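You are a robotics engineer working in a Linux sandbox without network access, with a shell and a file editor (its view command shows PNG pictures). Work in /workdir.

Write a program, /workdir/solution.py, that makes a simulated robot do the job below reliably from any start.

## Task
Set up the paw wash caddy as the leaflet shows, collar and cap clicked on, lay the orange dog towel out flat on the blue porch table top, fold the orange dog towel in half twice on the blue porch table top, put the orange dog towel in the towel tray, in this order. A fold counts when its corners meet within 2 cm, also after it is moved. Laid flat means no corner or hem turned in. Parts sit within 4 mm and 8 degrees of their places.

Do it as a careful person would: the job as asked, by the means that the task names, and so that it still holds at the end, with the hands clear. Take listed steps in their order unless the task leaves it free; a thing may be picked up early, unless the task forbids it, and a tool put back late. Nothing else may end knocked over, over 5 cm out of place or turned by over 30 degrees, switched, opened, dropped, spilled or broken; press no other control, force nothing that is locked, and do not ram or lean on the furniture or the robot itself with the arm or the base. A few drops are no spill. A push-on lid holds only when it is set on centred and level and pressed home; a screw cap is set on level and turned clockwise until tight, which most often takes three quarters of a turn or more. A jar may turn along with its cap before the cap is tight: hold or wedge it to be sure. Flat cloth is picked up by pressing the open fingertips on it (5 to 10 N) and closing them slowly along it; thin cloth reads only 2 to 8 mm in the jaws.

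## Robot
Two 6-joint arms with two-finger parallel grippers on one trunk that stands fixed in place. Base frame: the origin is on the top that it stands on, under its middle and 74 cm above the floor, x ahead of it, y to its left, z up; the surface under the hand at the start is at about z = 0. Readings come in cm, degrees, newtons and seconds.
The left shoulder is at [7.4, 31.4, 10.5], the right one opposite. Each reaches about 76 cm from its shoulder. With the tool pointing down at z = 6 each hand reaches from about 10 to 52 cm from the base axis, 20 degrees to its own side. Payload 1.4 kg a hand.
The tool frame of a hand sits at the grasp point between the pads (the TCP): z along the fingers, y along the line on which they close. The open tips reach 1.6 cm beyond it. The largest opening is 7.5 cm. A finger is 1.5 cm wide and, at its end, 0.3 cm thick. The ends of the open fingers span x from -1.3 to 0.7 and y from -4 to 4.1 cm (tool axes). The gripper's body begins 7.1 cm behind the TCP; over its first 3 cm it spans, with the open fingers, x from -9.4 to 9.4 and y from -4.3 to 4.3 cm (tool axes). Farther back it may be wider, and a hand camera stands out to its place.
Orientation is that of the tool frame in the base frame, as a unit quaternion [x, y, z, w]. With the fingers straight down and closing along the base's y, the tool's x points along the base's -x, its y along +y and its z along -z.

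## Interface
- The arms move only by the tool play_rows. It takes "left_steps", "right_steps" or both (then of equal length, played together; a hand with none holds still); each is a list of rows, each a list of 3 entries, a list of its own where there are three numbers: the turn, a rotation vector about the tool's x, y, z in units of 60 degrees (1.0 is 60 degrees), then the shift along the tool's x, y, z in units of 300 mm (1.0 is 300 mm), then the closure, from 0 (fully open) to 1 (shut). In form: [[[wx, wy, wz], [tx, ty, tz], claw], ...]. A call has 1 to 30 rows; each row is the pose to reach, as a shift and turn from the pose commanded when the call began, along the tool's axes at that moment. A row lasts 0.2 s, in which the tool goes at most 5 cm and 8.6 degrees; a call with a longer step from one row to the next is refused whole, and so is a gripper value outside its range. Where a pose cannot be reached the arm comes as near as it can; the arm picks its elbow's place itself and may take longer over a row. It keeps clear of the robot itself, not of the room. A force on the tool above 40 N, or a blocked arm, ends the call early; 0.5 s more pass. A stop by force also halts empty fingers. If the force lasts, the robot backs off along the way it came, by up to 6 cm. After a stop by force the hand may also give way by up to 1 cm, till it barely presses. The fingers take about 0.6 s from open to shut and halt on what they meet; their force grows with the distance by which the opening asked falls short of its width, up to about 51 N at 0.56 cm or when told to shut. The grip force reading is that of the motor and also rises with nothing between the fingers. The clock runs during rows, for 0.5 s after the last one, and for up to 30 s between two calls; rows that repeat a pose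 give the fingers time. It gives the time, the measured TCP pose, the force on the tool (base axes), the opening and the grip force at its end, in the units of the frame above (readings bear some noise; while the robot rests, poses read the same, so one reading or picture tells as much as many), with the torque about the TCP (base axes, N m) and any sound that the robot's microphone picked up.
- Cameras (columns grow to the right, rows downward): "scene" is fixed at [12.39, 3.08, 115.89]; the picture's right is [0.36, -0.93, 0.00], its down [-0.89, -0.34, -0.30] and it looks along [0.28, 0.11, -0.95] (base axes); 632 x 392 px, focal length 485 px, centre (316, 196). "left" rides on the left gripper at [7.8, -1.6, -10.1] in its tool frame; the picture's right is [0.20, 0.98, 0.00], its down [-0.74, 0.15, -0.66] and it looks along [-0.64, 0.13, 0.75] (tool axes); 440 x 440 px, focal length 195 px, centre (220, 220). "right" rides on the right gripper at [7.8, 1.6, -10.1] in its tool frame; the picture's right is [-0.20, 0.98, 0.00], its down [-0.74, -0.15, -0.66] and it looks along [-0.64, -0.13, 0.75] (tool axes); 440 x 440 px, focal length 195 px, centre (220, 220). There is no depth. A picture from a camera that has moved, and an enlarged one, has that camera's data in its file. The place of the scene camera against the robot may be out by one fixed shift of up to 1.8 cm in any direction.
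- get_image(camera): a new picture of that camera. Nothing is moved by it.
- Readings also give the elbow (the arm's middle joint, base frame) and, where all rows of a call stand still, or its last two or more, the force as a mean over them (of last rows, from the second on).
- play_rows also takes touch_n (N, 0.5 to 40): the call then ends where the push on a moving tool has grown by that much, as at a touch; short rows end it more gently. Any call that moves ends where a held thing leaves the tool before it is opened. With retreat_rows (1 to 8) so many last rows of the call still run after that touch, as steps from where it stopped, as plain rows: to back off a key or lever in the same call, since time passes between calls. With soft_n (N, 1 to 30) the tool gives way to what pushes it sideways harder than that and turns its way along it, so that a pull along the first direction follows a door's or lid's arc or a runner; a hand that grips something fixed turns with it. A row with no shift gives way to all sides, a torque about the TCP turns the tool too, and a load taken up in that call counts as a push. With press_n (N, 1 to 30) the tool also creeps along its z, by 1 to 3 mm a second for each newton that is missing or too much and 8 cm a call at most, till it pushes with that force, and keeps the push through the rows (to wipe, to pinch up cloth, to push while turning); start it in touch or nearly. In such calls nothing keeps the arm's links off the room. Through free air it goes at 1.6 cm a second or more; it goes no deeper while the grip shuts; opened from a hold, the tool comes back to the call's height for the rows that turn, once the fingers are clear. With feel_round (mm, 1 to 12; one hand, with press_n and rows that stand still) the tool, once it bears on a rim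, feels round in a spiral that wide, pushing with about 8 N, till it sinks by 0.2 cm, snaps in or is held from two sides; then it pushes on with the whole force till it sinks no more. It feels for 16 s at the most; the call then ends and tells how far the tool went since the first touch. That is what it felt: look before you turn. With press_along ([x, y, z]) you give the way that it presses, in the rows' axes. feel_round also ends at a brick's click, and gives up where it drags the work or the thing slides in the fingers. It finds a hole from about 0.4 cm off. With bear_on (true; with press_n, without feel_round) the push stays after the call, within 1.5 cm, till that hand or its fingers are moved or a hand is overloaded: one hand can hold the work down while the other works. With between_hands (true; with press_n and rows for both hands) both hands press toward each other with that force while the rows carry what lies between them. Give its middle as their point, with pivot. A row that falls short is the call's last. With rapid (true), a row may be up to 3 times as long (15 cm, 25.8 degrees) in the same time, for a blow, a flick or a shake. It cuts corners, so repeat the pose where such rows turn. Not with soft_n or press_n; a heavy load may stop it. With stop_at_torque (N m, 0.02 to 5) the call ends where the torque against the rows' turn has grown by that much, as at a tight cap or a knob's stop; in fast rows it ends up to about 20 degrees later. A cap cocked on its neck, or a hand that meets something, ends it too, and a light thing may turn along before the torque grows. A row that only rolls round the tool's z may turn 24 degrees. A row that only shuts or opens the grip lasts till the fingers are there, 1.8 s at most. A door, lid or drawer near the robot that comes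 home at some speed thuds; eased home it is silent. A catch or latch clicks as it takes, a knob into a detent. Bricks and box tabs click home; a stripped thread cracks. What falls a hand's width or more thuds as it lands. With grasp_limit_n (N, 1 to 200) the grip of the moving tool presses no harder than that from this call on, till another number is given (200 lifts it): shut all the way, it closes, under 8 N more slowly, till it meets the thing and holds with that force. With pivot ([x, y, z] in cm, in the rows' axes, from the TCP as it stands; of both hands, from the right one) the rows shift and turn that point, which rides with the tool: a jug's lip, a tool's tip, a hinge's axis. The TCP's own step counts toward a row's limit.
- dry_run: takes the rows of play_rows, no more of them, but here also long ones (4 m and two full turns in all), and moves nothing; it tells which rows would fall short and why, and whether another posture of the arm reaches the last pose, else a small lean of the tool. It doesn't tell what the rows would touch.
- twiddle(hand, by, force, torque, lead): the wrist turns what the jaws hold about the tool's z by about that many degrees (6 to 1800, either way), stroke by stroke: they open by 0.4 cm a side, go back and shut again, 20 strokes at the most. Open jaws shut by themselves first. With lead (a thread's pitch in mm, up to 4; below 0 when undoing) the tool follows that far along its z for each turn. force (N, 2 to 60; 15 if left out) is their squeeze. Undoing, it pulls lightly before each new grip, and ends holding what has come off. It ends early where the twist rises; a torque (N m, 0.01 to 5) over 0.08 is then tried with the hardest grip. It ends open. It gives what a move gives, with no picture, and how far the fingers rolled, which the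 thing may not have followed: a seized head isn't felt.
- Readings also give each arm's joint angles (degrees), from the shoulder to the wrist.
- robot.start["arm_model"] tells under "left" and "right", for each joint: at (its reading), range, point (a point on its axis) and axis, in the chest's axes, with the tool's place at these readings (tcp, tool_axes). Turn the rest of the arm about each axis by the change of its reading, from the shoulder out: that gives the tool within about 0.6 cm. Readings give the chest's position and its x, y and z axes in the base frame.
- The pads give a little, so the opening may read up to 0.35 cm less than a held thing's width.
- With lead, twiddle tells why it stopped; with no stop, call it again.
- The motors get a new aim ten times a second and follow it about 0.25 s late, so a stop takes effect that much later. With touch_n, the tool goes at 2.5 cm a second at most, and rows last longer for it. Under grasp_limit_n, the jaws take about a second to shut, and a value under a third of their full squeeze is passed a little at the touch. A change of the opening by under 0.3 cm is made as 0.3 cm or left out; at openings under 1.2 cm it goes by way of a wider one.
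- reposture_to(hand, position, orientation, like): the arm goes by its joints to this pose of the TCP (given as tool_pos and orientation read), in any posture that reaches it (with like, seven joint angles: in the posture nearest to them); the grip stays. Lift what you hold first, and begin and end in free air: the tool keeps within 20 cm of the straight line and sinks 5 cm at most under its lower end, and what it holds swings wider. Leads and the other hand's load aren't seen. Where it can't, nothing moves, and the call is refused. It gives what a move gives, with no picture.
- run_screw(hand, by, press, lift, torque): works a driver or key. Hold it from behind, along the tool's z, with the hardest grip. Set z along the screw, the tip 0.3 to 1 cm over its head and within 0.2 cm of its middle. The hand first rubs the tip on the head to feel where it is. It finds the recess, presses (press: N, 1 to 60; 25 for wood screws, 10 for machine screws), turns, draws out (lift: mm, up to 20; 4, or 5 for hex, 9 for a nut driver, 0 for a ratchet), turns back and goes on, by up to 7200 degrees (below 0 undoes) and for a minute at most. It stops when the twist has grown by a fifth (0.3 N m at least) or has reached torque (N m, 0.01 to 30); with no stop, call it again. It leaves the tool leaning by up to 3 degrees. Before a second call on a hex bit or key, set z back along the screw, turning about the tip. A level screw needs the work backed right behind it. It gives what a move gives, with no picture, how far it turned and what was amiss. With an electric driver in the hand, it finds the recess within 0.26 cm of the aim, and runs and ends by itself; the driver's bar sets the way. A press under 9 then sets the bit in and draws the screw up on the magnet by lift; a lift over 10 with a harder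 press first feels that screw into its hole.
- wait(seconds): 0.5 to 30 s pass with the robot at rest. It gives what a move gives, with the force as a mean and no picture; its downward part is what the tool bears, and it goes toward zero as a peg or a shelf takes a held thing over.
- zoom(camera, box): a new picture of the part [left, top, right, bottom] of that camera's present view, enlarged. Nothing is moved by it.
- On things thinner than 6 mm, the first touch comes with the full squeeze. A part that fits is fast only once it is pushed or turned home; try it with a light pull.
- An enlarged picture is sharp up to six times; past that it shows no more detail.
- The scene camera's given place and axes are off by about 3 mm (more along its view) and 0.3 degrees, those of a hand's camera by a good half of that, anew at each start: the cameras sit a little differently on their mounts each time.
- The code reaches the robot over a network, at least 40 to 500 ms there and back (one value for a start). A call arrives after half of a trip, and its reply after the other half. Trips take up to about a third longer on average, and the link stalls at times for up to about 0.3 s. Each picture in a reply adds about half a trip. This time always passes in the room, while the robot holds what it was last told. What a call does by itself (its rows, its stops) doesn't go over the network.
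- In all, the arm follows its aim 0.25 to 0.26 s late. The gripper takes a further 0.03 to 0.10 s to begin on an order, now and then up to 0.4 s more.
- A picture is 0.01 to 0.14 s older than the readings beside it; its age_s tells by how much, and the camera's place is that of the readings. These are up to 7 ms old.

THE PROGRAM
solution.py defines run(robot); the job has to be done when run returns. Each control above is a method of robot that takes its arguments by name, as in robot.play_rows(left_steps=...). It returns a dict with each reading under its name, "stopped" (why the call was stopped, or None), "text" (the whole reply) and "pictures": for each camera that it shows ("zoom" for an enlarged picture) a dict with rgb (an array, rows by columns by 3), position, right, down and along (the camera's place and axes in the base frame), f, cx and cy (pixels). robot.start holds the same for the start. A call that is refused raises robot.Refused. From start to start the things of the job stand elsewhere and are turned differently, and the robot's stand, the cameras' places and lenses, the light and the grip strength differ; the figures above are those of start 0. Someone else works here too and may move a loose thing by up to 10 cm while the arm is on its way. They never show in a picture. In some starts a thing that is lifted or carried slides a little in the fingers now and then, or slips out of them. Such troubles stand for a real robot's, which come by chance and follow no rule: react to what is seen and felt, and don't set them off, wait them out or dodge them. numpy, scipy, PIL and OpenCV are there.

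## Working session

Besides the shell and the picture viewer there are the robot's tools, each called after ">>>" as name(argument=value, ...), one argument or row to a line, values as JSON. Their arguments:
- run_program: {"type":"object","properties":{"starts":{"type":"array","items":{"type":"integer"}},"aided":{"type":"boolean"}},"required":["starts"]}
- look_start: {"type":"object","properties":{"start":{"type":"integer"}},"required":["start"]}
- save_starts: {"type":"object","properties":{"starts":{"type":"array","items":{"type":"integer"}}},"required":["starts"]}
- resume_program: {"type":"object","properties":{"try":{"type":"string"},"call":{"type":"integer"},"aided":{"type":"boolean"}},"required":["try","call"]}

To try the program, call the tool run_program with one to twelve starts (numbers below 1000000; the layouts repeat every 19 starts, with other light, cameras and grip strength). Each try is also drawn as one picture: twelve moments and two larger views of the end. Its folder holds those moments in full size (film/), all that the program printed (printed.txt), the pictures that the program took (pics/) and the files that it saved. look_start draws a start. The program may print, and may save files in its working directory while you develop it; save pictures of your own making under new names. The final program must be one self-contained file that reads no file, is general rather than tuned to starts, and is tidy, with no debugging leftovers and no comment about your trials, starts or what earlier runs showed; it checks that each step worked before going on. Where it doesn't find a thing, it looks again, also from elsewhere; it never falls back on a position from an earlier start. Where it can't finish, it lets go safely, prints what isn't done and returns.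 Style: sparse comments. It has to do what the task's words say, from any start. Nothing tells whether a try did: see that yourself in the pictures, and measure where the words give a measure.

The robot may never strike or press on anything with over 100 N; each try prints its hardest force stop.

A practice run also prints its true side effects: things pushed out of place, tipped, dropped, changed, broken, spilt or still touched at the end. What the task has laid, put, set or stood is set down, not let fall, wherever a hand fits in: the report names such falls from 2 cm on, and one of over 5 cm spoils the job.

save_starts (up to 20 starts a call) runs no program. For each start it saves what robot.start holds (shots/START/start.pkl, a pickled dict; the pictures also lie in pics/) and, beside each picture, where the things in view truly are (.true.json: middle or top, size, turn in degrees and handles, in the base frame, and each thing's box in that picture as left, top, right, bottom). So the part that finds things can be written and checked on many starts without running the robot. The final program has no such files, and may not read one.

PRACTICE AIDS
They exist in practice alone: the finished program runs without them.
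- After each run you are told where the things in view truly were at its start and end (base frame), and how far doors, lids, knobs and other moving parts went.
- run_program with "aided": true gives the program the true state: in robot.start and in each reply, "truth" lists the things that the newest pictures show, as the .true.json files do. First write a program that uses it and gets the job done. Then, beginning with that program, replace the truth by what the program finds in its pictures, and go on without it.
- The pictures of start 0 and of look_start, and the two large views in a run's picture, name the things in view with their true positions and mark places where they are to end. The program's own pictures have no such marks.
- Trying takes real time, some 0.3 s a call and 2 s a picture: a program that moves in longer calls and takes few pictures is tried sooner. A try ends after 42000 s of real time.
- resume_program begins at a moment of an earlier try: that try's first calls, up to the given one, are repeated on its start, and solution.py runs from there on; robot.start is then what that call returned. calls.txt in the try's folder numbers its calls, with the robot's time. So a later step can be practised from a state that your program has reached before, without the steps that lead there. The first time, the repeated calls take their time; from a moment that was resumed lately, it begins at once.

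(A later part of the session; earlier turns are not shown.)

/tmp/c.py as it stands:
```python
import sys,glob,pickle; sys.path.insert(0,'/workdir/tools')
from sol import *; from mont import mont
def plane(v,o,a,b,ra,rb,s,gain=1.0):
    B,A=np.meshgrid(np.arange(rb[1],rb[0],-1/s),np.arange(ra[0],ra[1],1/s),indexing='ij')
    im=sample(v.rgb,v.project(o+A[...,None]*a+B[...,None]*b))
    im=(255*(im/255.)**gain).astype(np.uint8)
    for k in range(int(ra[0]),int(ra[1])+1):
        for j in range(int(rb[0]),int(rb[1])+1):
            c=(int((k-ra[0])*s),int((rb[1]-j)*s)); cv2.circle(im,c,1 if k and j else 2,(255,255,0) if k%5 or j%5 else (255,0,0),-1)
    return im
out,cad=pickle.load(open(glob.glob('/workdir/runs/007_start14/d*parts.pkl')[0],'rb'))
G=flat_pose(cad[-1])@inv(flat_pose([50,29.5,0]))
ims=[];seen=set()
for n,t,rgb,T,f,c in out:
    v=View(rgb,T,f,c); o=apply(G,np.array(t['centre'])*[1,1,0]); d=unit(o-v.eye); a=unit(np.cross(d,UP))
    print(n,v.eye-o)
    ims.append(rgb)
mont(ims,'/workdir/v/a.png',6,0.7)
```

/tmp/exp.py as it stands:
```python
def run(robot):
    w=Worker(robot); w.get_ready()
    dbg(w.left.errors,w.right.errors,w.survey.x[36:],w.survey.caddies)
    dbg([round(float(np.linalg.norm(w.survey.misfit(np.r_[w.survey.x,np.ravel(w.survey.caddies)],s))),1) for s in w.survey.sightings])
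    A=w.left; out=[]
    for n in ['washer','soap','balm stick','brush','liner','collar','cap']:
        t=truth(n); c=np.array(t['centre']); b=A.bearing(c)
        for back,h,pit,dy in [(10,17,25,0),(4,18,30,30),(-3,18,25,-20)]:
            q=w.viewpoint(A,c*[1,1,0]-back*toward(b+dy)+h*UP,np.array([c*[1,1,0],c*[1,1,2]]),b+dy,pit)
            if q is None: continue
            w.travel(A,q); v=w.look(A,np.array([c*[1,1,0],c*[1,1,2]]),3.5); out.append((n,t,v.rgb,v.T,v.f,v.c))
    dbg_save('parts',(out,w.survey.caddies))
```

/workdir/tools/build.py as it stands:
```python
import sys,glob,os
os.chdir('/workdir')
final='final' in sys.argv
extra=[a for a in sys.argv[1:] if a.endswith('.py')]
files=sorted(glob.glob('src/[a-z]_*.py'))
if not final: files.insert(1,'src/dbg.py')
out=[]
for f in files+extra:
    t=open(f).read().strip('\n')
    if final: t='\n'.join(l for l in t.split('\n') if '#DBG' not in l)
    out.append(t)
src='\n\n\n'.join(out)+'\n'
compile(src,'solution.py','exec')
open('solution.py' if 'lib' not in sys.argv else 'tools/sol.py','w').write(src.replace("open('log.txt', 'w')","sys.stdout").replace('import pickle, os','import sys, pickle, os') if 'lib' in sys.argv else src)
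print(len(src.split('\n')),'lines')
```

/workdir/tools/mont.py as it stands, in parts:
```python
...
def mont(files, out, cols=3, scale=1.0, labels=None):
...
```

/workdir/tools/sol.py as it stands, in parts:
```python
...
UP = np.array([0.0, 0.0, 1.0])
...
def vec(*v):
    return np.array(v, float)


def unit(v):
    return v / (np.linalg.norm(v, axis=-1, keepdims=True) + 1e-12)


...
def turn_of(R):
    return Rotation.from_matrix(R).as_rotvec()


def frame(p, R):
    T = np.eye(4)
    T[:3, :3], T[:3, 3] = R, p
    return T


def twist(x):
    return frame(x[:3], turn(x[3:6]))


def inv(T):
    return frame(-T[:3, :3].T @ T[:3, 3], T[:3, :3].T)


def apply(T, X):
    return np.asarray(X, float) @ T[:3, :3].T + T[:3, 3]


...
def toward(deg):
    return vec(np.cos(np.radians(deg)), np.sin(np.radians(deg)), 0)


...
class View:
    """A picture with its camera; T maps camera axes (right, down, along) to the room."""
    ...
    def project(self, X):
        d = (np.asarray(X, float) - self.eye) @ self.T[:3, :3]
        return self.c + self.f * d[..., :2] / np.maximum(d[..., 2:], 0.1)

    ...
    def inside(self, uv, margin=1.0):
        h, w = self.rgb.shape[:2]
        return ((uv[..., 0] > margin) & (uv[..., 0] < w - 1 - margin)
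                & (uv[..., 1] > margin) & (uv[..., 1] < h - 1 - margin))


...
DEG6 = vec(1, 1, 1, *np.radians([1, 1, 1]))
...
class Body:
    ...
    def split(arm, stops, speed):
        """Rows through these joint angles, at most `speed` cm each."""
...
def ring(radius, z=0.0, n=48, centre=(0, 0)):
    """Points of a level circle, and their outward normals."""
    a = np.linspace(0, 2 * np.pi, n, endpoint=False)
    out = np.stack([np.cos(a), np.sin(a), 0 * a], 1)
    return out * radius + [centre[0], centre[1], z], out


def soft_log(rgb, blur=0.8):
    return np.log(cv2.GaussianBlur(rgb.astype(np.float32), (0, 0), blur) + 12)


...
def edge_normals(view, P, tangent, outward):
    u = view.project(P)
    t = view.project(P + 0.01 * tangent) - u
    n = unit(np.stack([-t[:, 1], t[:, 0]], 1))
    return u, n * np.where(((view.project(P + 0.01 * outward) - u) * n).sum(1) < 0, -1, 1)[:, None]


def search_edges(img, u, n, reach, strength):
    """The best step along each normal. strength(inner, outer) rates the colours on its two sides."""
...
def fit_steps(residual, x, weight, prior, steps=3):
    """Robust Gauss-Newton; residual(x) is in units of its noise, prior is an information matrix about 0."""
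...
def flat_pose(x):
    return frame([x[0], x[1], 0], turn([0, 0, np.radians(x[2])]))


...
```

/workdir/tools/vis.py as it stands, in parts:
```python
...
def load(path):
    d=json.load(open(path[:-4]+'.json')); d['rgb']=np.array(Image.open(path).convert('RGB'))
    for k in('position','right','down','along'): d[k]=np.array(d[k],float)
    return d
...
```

View /workdir/v/a.png

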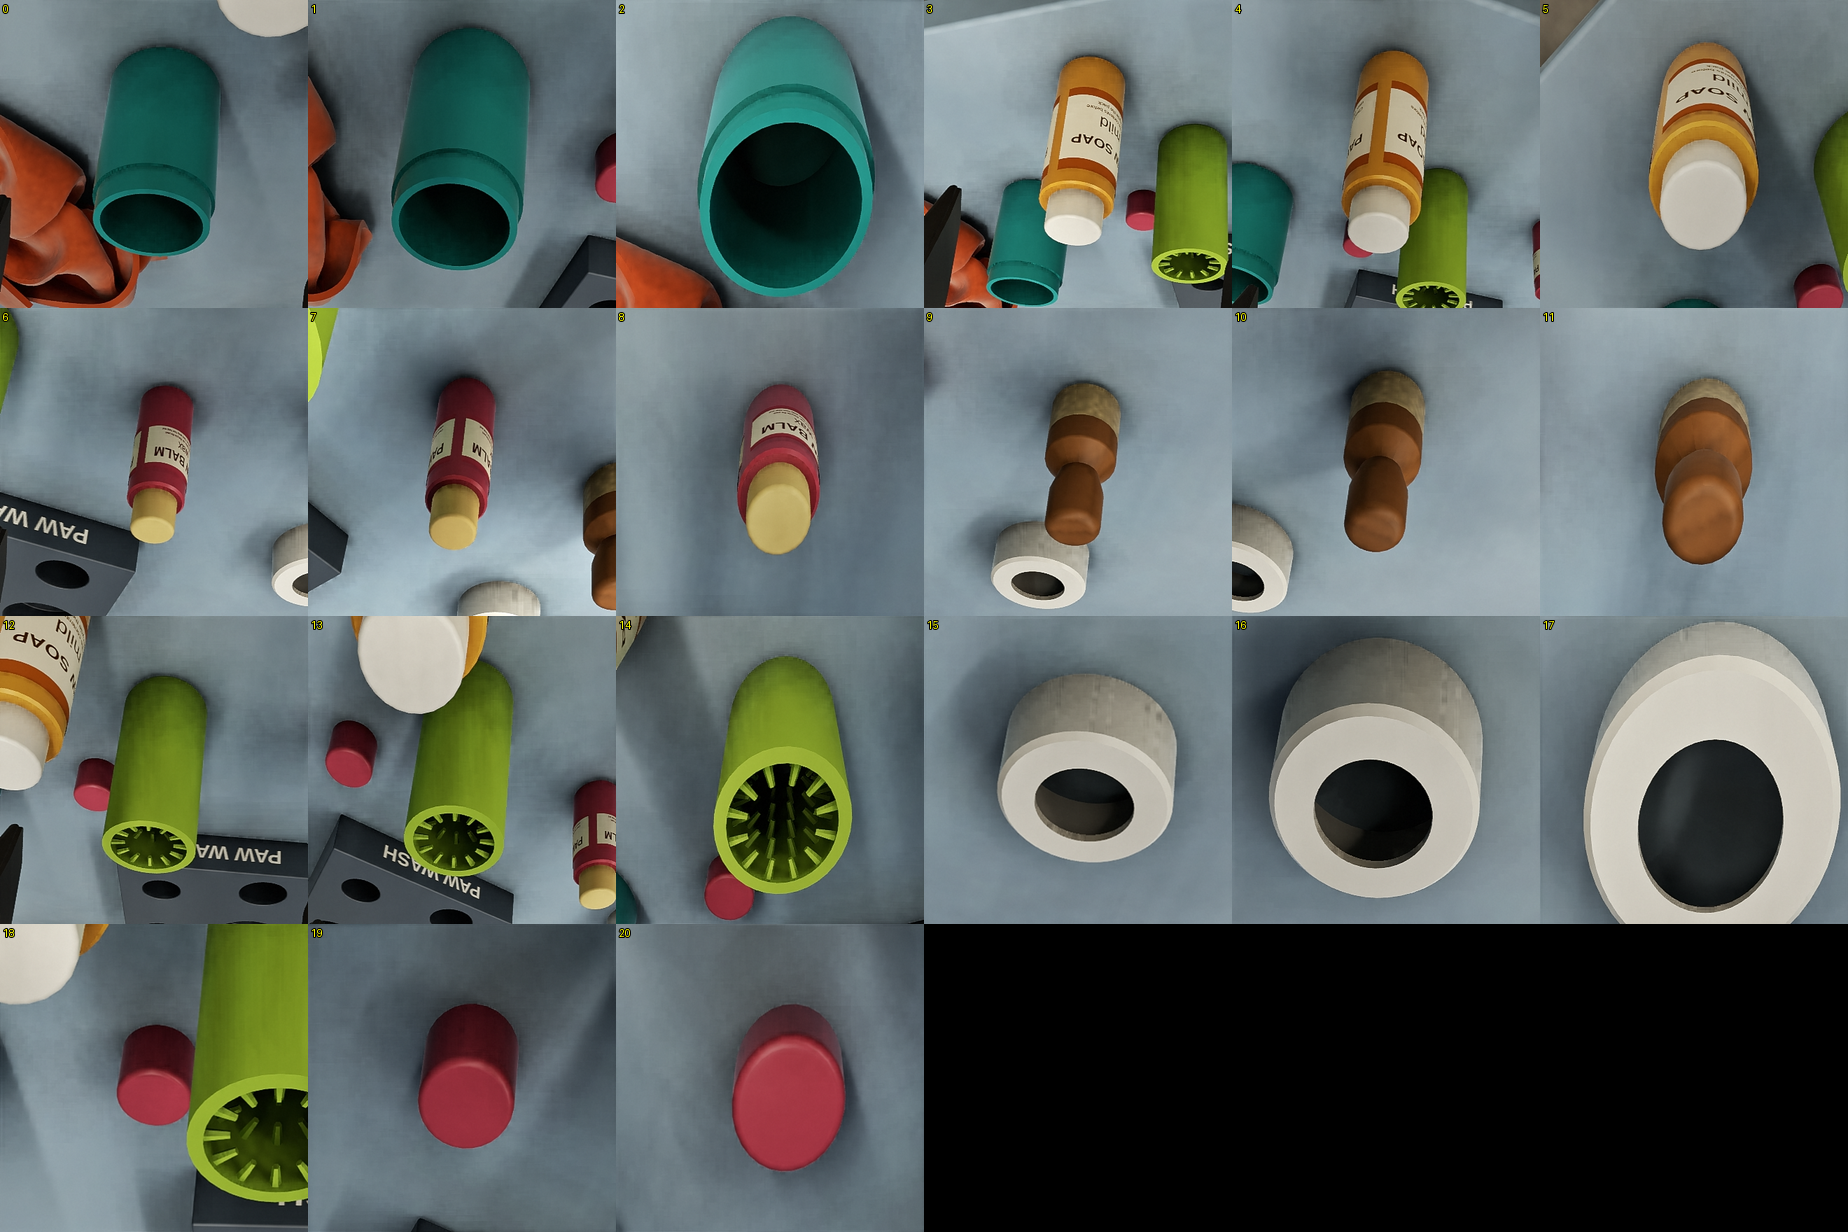

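```bash
cd /workdir && cat >> /tmp/c.py <<'E'
ims=[]
for n,t,rgb,T,f,c in out[::3]:
    v=View(rgb,T,f,c); o=apply(G,np.array(t['centre'])*[1,1,0]); d=unit(o-v.eye); a=unit(np.cross(d,UP))
    W=4 if n in('washer','collar') else 3 if n in ('soap','liner') else 2
    ims.append(plane(v,o,a,UP,(-W,W),(-4,12),48,0.8))
Image=__import__('PIL.Image').Image
Image.fromarray(np.hstack(ims)).save('/workdir/v/a.png')
E
python3 /tmp/c.py >/dev/null
```

```text
(no output)
```

View /workdir/v/a.png

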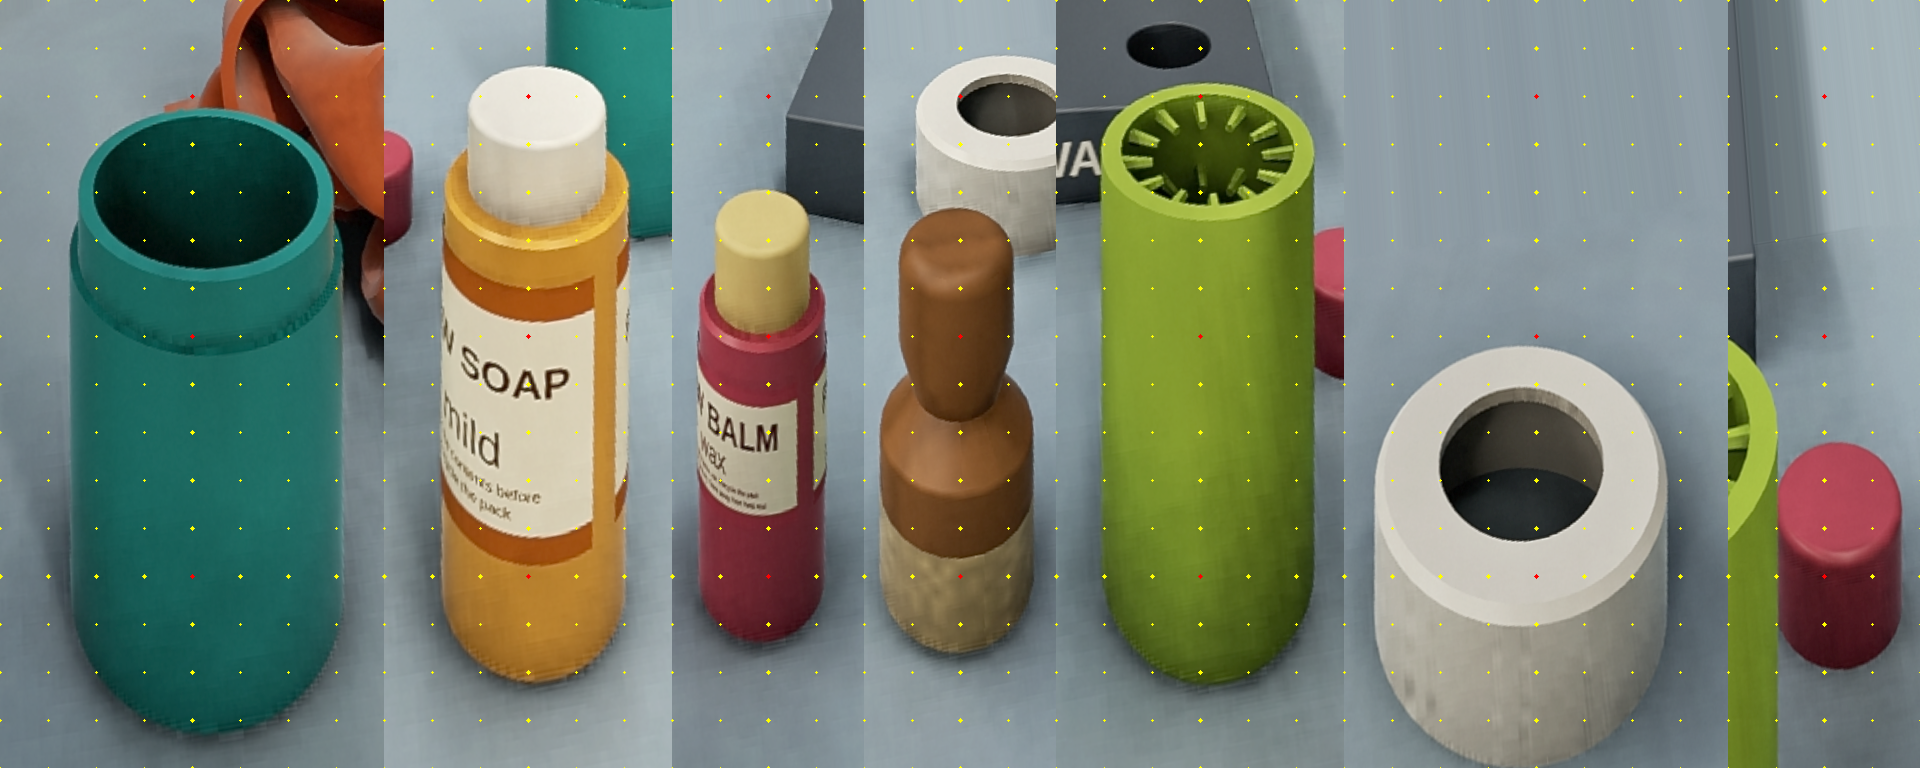

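```bash
cd /workdir
cat > src/e_parts.py <<'E'
class Part:
    """A turned part. profile: (radius, height, colour up to the next point), from the foot's rim to the axis."""

    def __init__(self, name, profile, grip, rims=()):
        self.name, self.grip, self.rims = name, grip, rims
        self.r, self.z = (np.array([p[k] for p in profile], float) for k in (0, 1))
        self.colours = [p[2] for p in profile[:-1]]
        self.radius, self.height = self.r.max(), self.z.max()
        self.normal = unit(np.stack([np.diff(self.z), -np.diff(self.r)], 1))
        self.width = 2 * self.radius_at(grip)

    def radius_at(self, z):
        return np.interp(z, self.z + 1e-4 * np.arange(len(self.z)), self.r, left=0, right=0)

    def balls(self, T):
        """Balls that roughly fill the part at pose T."""
        size = min(self.radius, self.height / 2)
        levels = np.linspace(0.6 * size, self.height - 0.6 * size, int(self.height / size) + 1)
        c, r = [(0, 0, z) for z in levels], [min(size, self.radius_at(z)) for z in levels]
        if self.radius > size:
            c, r = c + list(ring(self.radius - size + 0.2, size, 10)[0]), r + [size] * 10
        return apply(T, c), np.array(r) + 0.15

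    def covers(self, T, eye, X, slack=0.0):
        """Which of the points X the part hides from the eye."""
        back = inv(T)
        X, eye = apply(back, X), apply(back, eye)
        way = unit(eye - X)
        nearest = ((self.height / 2 * UP - X) * way).sum(1)
        t = nearest[:, None] + np.linspace(-1, 1, 50) * (self.height / 2 + self.radius)
        Y = X[:, None] + way[:, None] * t[..., None]
        solid = (Y[..., 2] > -slack) & (Y[..., 2] < self.height + slack)
        reach = self.radius_at(np.clip(Y[..., 2], 0.01, self.height - 0.05)) + slack
        return (solid & (np.hypot(Y[..., 0], Y[..., 1]) < reach) & (t > 0.05)).any(1)

    def outline(self, eye):
        """Points of its edges as seen from `eye` (own axes), with their tangents and outward ways."""
        far, side = np.hypot(eye[0], eye[1]) + 1e-6, np.arctan2(eye[1], eye[0])
        P, tangent, outward = [], [], []
        normals = np.vstack([[0, -1], self.normal])
        for k, (r, z) in enumerate(zip(self.r[:-1], self.z[:-1])):
            a, b = normals[k], normals[k + 1]
            p, n = ring(r, z, int(20 + 16 * r))
            face = [((n * m[0] + m[1] * UP) * (eye - p)).sum(1) > 0 for m in (a, b)]
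            if a[0] * b[1] - a[1] * b[0] > 1e-3:
                on = face[0] != face[1]
                mid = unit(a + b)
                P, tangent, outward = P + [p[on]], tangent + [np.cross(UP, n[on])], outward + [n[on] * mid[0] + mid[1] * UP]
            length = np.hypot(self.r[k + 1] - r, self.z[k + 1] - z)
            cos = (r - b[1] * (eye[2] - z) / b[0]) / far if b[0] > 0.05 else 2
            if abs(cos) < 1 and length > 0.4:
                t = (np.arange(int(length / 0.25)) + 0.5)[:, None] / int(length / 0.25)
                for angle in side + np.arccos(cos) * vec(1, -1):
                    n = toward(np.degrees(angle))
                    lo, hi = n * r + z * UP, n * self.r[k + 1] + self.z[k + 1] * UP
                    P, tangent = P + [lo + t * (hi - lo)], tangent + [np.tile(unit(hi - lo), (len(t), 1))]
                    outward = outward + [np.tile(n * b[0] + b[1] * UP, (len(t), 1))]
        P, tangent, outward = np.vstack(P), np.vstack(tangent), np.vstack(outward)
        seen = ~self.covers(np.eye(4), eye, P + 0.06 * outward)
        P, tangent, outward = P[seen], tangent[seen], outward[seen]
        for r, z in self.rims:
            p, n = ring(r, z, int(20 + 16 * r))
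            on = ((eye - p) * n).sum(1) > (0 if r < self.radius_at(z - 0.02) - 0.05 else 0.3 * far)
            on &= eye[2] > z + 1 or r > self.radius_at(z - 0.02) - 0.05
            P, tangent, outward = np.vstack([P, p[on]]), np.vstack([tangent, np.cross(UP, n[on])]), np.vstack([outward, n[on]])
        return P, tangent, outward

    def skin(self):
        """Points spread over its surface, with normals, areas and colours."""
        out = []
        for k, colour in enumerate(self.colours):
            length = np.hypot(self.r[k + 1] - self.r[k], self.z[k + 1] - self.z[k])
            rows = int(length / 1.3) + 1
            for t in (np.arange(rows) + 0.5) / rows if colour else ():
                r, z = (v[k] + t * (v[k + 1] - v[k]) for v in (self.r, self.z))
                for p, n in zip(*ring(r, z, 10)):
                    out.append((p, n * self.normal[k, 0] + self.normal[k, 1] * UP, r * length / rows, colour))
        return [np.array(column) for column in zip(*out)]


PARTS = {part.name: part for part in (
    Part('washer', [(2.8, 0, 'teal'), (2.8, 6.8, None), (2.63, 6.85, 'teal'), (2.63, 8.2, 'teal'),
                    (2.33, 8.2, None), (0, 8.2, None)], 5.6, [(2.33, 8.2)]),
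    Part('liner', [(2.2, 0, 'lime'), (2.2, 8.9, 'lime'), (1.8, 8.9, None), (0, 8.9, None)], 7.6),
    Part('collar', [(3.0, 0, 'white'), (3.0, 2.5, 'white'), (2.8, 2.7, 'white'), (1.7, 2.7, None),
                    (0, 2.7, None)], 1.6, [(1.7, 2.7)]),
    Part('soap', [(1.9, 0, 'amber'), (1.9, 2.7, 'label'), (1.9, 6.7, 'amber'), (1.9, 8.05, 'amber'),
                  (1.75, 8.2, 'amber'), (1.4, 8.2, 'white'), (1.4, 9.85, 'white'), (1.27, 10, 'white'),
                  (0, 10, None)], 6.6),
    Part('brush', [(1.6, 0, 'bristle'), (1.6, 1.8, 'wood'), (1.6, 3.1, 'wood'), (0.85, 4.0, 'wood'),
                   (1.2, 5.2, 'wood'), (1.2, 6.6, 'wood'), (0.9, 7, 'wood'), (0, 7, None)], 5.8),
    Part('balm', [(1.3, 0, 'pink'), (1.3, 2.5, 'label'), (1.3, 4.8, 'pink'), (1.3, 5.7, 'pink'), (1.18, 5.8, None),
                  (0.97, 5.8, 'wax'), (0.97, 7.3, 'wax'), (0.8, 7.5, 'wax'), (0, 7.5, None)], 4.9),
    Part('cap', [(1.3, 0, 'pink'), (1.3, 1.95, 'pink'), (1.17, 2.1, 'pink'), (0, 2.1, None)], 1.3))}


def tones(rgb, blur=0.8):
    """Two logarithmic colour ratios and the brightness."""
    L = soft_log(rgb, blur)
    return np.dstack([L[..., 0] - L[..., 1], L[..., 2] - L[..., 1], L.mean(2)])


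def fit_part(views, part, T, spread, masks=None, slack=0.6):
    """Fits a part's edges in some views, from its rough pose T. spread: how far it may shift along and
    turn about its own axes (cm, degrees). masks: for each view, a test for hidden points.
    Gives the pose, the share of edge that matched and the information of the fit."""
    x, prior = np.zeros(6), np.diag(1 / np.maximum(vec(*spread, 0), 1e-3) ** 2)
    images = [tones(view.rgb, 1.0) * np.float32([1, 1, 0.3]) for view in views]
    for reach in (slack, 0.5 * slack, 0.2, 0.12):
        now, found = T @ twist(x * DEG6), []
        for k, (view, img) in enumerate(zip(views, images)):
            P, tangent, outward = part.outline(apply(inv(now), view.eye))
            W = apply(now, P)
            keep = view.inside(view.project(W), 4) & ~(masks[k](view, W) if masks else False)
            if keep.sum() < 8:
                continue
            u, n = edge_normals(view, W[keep], tangent[keep] @ now[:3, :3].T, outward[keep] @ now[:3, :3].T)
            pixels = reach * view.f / np.linalg.norm(W.mean(0) - view.eye)
            at, power = search_edges(img, u, n, max(2.0, pixels), lambda a, b: np.linalg.norm(a - b, axis=2))
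            found.append((view, P[keep], at, n, max(0.4, 0.2 * pixels), power))
        if not found:
            return T, 0.0, np.zeros((6, 6))

        def residual(x):
            now = T @ twist(x * DEG6)
            return np.concatenate([((v.project(apply(now, P)) - at) * n).sum(1) / noise for v, P, at, n, noise, _ in found])

        power = np.concatenate([f[5] for f in found])
        x, H = fit_steps(residual, x, np.clip(power / 0.1, 0, 1) / 6, prior)
    return T @ twist(x * DEG6), ((np.abs(residual(x)) < 2.5) & (power > 0.03)).mean(), H
E
python3 tools/build.py lib; cat > /tmp/g.py <<'E'
import sys,glob,pickle; sys.path.insert(0,'/workdir/tools')
from sol import *; from mont import mont
def draw(v,part,T,s=1):
    im=cv2.resize(v.rgb,None,fx=s,fy=s,interpolation=cv2.INTER_CUBIC); P,_,_=part.outline(apply(inv(T),v.eye))
    for u in v.project(apply(T,P)): cv2.circle(im,(int(round((u[0]+.5)*s-.5)),int(round((u[1]+.5)*s-.5))),1,(255,255,0),-1)
    return im
if __name__=='__main__':
  for s in (2,14):
    out,cad=pickle.load(open(glob.glob(f'/workdir/runs/007_start{s}/d*parts.pkl')[0],'rb'))
    G=flat_pose(cad[-1])@inv(flat_pose([50,29.5,0])); ims=[]
    for n,t,rgb,T,f,c in out:
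        n=n.split()[0]; v=View(rgb,T,f,c); o=apply(G,np.array(t['centre'])*[1,1,0])
        T1,m,H=fit_part([v],PARTS[n],frame(o,np.eye(3)),(1,1,0.01,.01,.01))
        T2,m2,H=fit_part([v],PARTS[n],T1,(1,1,1,5,5),slack=0.3)
        print(s,n,T1[:3,3]-o,round(m,2),'free',T2[:3,3]-o,np.degrees(turn_of(T2[:3,:3]))[:2],round(m2,2))
        ims.append(draw(v,PARTS[n],T2))
  mont(ims[1::3]+ims[2:3],'/workdir/v/a.png',4)
E
python3 /tmp/g.py
```

```text
907 lines
2 washer [-0.03 -0.07  0.  ] 1.0 free [-0.03 -0.07 -0.  ] [-0.  0.] 1.0
2 washer [ 0.03 -0.1   0.  ] 1.0 free [ 0.03 -0.09 -0.  ] [-0. -0.] 1.0
2 washer [-0.12  0.13 -0.  ] 1.0 free [-0.07  0.12  0.01] [ 0.02 -0.  ] 1.0
2 soap [-0.    0.01 -0.  ] 1.0 free [-0.    0.01 -0.  ] [-0. -0.] 1.0
2 soap [-0.02  0.01 -0.  ] 1.0 free [-0.02  0.01  0.  ] [0. 0.] 1.0
2 soap [-0.07  0.16 -0.  ] 1.0 free [-0.07  0.16  0.  ] [0. 0.] 1.0
2 balm [ 0.   -0.23  0.  ] 1.0 free [ 0.   -0.24  0.  ] [ 0. -0.] 1.0
2 balm [ 0.1  -0.13  0.  ] 1.0 free [ 0.11 -0.15  0.  ] [0. 0.] 1.0
2 balm [ 0.   -0.31  0.  ] 1.0 free [ 0.   -0.32  0.  ] [ 0. -0.] 1.0
2 brush [ 0.   -0.03  0.  ] 1.0 free [ 0.   -0.04  0.  ] [0. 0.] 1.0
2 brush [ 0.12 -0.16  0.  ] 1.0 free [ 0.12 -0.16  0.  ] [0. 0.] 1.0
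2 brush [ 0.01 -0.02  0.  ] 1.0 free [ 0.01 -0.02  0.  ] [0. 0.] 1.0
2 liner [-0.1   0.18 -0.  ] 1.0 free [-0.1   0.18 -0.  ] [-0. -0.] 1.0
2 liner [-0.04  0.02 -0.  ] 1.0 free [-0.04  0.02 -0.  ] [-0. -0.] 1.0
2 liner [-0.04  0.08 -0.  ] 1.0 free [-0.04  0.08  0.  ] [0. 0.] 1.0
2 collar [-0.09  0.13 -0.  ] 1.0 free [-0.1   0.13 -0.  ] [-0. -0.] 1.0
2 collar [ 0.05 -0.02  0.  ] 1.0 free [ 0.06 -0.02  0.  ] [0. 0.] 1.0
2 cap [-0.14  0.07 -0.  ] 1.0 free [-0.14  0.07 -0.  ] [-0. -0.] 1.0
2 cap [ 0.06 -0.    0.  ] 1.0 free [ 0.06 -0.   -0.  ] [ 0. -0.] 1.0
2 cap [-0.1 -0.  -0. ] 1.0 free [-0.1 -0.   0. ] [0. 0.] 1.0
14 washer [-0.06 -0.32  0.  ] 1.0 free [-0.06 -0.32 -0.  ] [-0.  0.] 1.0
14 washer [ 0.05 -0.12  0.  ] 1.0 free [ 0.05 -0.12 -0.  ] [-0. -0.] 1.0
14 washer [-0.01 -0.06  0.  ] 1.0 free [-0.01 -0.06  0.  ] [ 0. -0.] 1.0
14 soap [-0.01 -0.1   0.  ] 1.0 free [-0.01 -0.1  -0.  ] [-0.  0.] 1.0
14 soap [ 0.07 -0.15  0.  ] 1.0 free [ 0.07 -0.15  0.  ] [0. 0.] 1.0
14 soap [-0.01 -0.19  0.  ] 1.0 free [-0.01 -0.19  0.  ] [ 0. -0.] 1.0
14 balm [-0.06  0.09 -0.  ] 1.0 free [-0.06  0.09  0.  ] [0. 0.] 1.0
14 balm [-0.02  0.01 -0.  ] 1.0 free [-0.02  0.01  0.  ] [0. 0.] 1.0
14 balm [ 0.13 -0.26  0.  ] 1.0 free [ 0.13 -0.26 -0.  ] [-0. -0.] 1.0
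14 brush [ 0.01 -0.01  0.  ] 1.0 free [ 0.01 -0.01 -0.  ] [-0. -0.] 1.0
14 brush [-0.03  0.   -0.  ] 1.0 free [-0.03  0.   -0.  ] [-0. -0.] 1.0
14 brush [ 0.06 -0.06  0.  ] 1.0 free [ 0.06 -0.06 -0.  ] [-0. -0.] 1.0
14 liner [ 0.04 -0.26  0.  ] 1.0 free [ 0.04 -0.25 -0.  ] [-0. -0.] 1.0
14 liner [ 0.03 -0.03  0.  ] 1.0 free [ 0.03 -0.03  0.  ] [0. 0.] 1.0
14 liner [-0.01  0.05 -0.  ] 1.0 free [-0.01  0.05 -0.  ] [-0. -0.] 1.0
14 collar [-0.26  0.24 -0.  ] 1.0 free [-0.26  0.24  0.  ] [0. 0.] 1.0
14 collar [ 0.03 -0.    0.  ] 1.0 free [ 0.03 -0.   -0.  ] [-0. -0.] 1.0
14 collar [0.15 0.34 0.  ] 1.0 free [ 0.14  0.34 -0.  ] [-0. -0.] 1.0
14 cap [ 0.05 -0.29  0.  ] 1.0 free [ 0.05 -0.29 -0.  ] [-0. -0.] 1.0
14 cap [-0.06  0.09 -0.  ] 1.0 free [-0.07  0.09 -0.  ] [-0. -0.] 1.0
14 cap [ 0.  -0.2  0. ] 1.0 free [ 0.  -0.2 -0. ] [-0. -0.] 1.0
```

View /workdir/v/a.png

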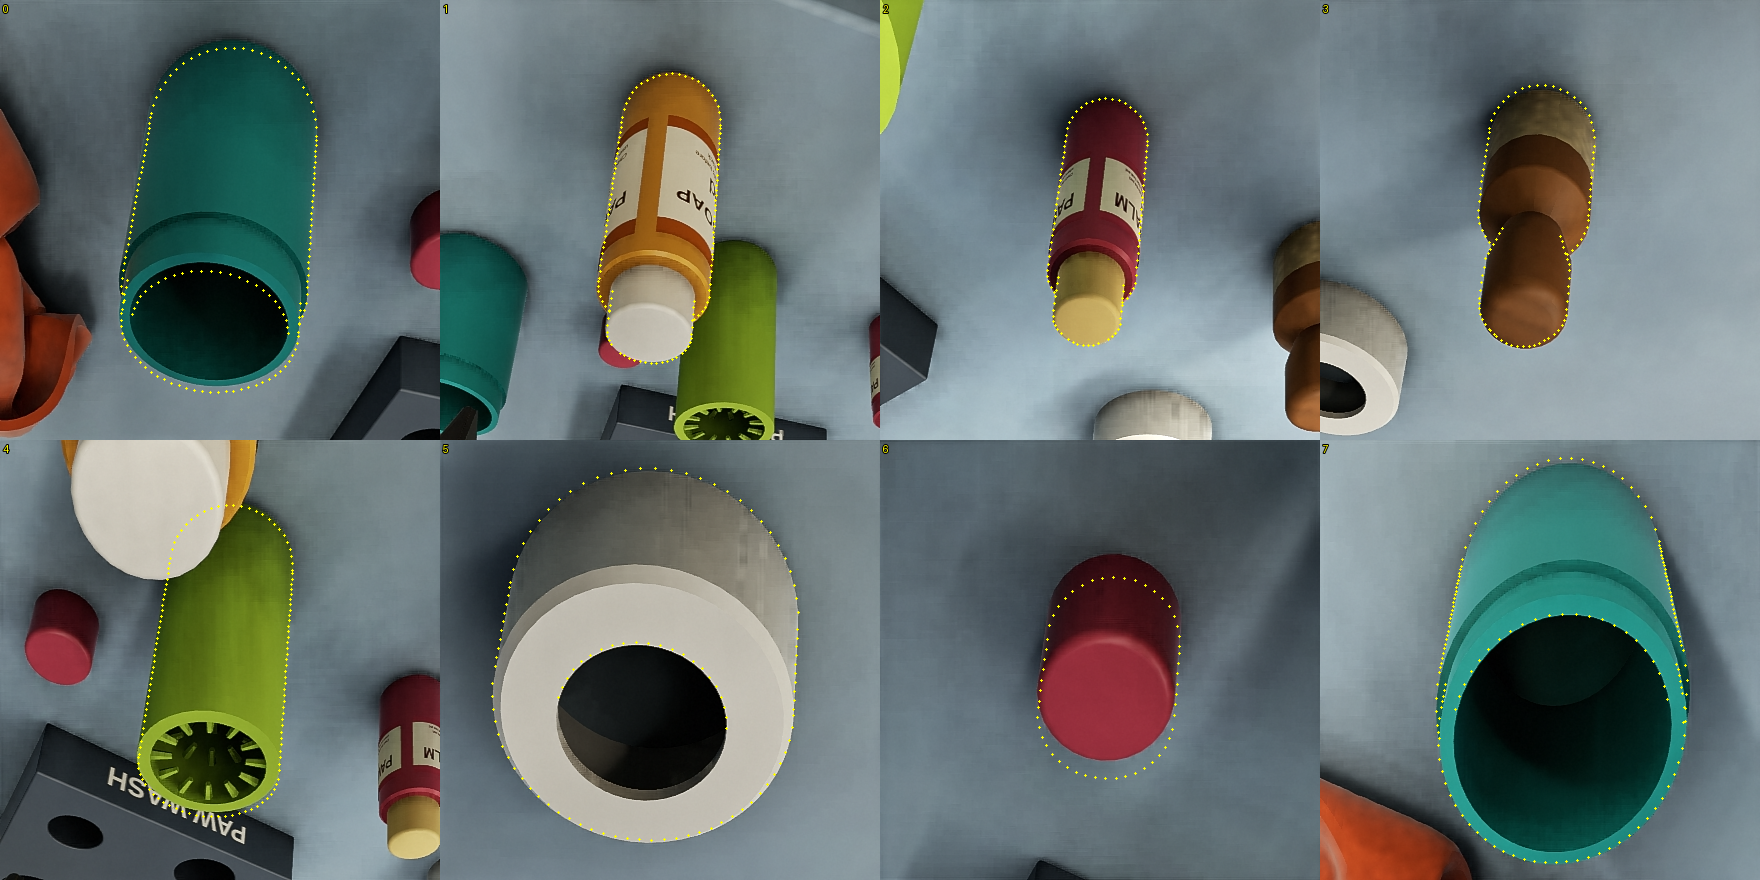

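```bash
cd /workdir && ls -la . src tools runs && wc -l src/*.py
```

```text
.:
total 76
drwxr-xr-x  9 agent agent  4096 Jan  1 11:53 .
drwxr-xr-x 22 root  root   4096 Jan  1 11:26 ..
drwxr-xr-x  2 agent agent  4096 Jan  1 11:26 pics
drwxr-xr-x 14 agent agent  4096 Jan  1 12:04 runs
drwxr-xr-x 21 agent agent  4096 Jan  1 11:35 shots
-rw-r--r--  1 agent agent 34739 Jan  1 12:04 solution.py
drwxr-xr-x  2 agent agent  4096 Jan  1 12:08 src
drwxr-xr-x  3 agent agent  4096 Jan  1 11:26 start0
drwxr-xr-x  2 agent agent  4096 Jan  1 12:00 tools
drwxr-xr-x  2 agent agent  4096 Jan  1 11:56 v

runs:
total 56
drwxr-xr-x 14 agent agent 4096 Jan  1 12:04 .
drwxr-xr-x  9 agent agent 4096 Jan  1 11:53 ..
drwxr-xr-x  4 agent agent 4096 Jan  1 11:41 002_start1
drwxr-xr-x  4 agent agent 4096 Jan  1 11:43 003_start1
drwxr-xr-x  4 agent agent 4096 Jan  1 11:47 004_start1
drwxr-xr-x  4 agent agent 4096 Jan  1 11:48 004_start14
drwxr-xr-x  4 agent agent 4096 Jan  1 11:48 004_start16
drwxr-xr-x  4 agent agent 4096 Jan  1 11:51 005_start10
drwxr-xr-x  4 agent agent 4096 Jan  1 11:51 005_start14
drwxr-xr-x  4 agent agent 4096 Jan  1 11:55 006_start1
drwxr-xr-x  4 agent agent 4096 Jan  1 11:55 006_start14
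drwxr-xr-x  4 agent agent 4096 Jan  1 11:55 006_start16
drwxr-xr-x  4 agent agent 4096 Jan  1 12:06 007_start14
drwxr-xr-x  4 agent agent 4096 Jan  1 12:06 007_start2

src:
total 60
drwxr-xr-x 2 agent agent  4096 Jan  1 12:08 .
drwxr-xr-x 9 agent agent  4096 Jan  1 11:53 ..
-rw-r--r-- 1 agent agent  3564 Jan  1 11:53 a_geom.py
-rw-r--r-- 1 agent agent 10896 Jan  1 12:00 b_arm.py
-rw-r--r-- 1 agent agent  2390 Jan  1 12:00 c_edges.py
-rw-r--r-- 1 agent agent  6312 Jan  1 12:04 d_caddy.py
-rw-r--r-- 1 agent agent  1224 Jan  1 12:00 dbg.py
-rw-r--r-- 1 agent agent  7779 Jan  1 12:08 e_parts.py
-rw-r--r-- 1 agent agent  9559 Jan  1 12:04 m_job.py

tools:
total 72
drwxr-xr-x 2 agent agent  4096 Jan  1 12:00 .
drwxr-xr-x 9 agent agent  4096 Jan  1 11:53 ..
-rw-r--r-- 1 agent agent   662 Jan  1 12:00 build.py
-rw-r--r-- 1 agent agent  2760 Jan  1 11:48 fit.py
-rw-r--r-- 1 agent agent  1595 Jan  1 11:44 kin.py
-rw-r--r-- 1 agent agent   825 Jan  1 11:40 mont.py
-rw-r--r-- 1 agent agent 41731 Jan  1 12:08 sol.py
-rw-r--r-- 1 agent agent   876 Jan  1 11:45 vis.py
  125 src/a_geom.py
  238 src/b_arm.py
   59 src/c_edges.py
  130 src/d_caddy.py
   33 src/dbg.py
  130 src/e_parts.py
  179 src/m_job.py
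  894 total
```

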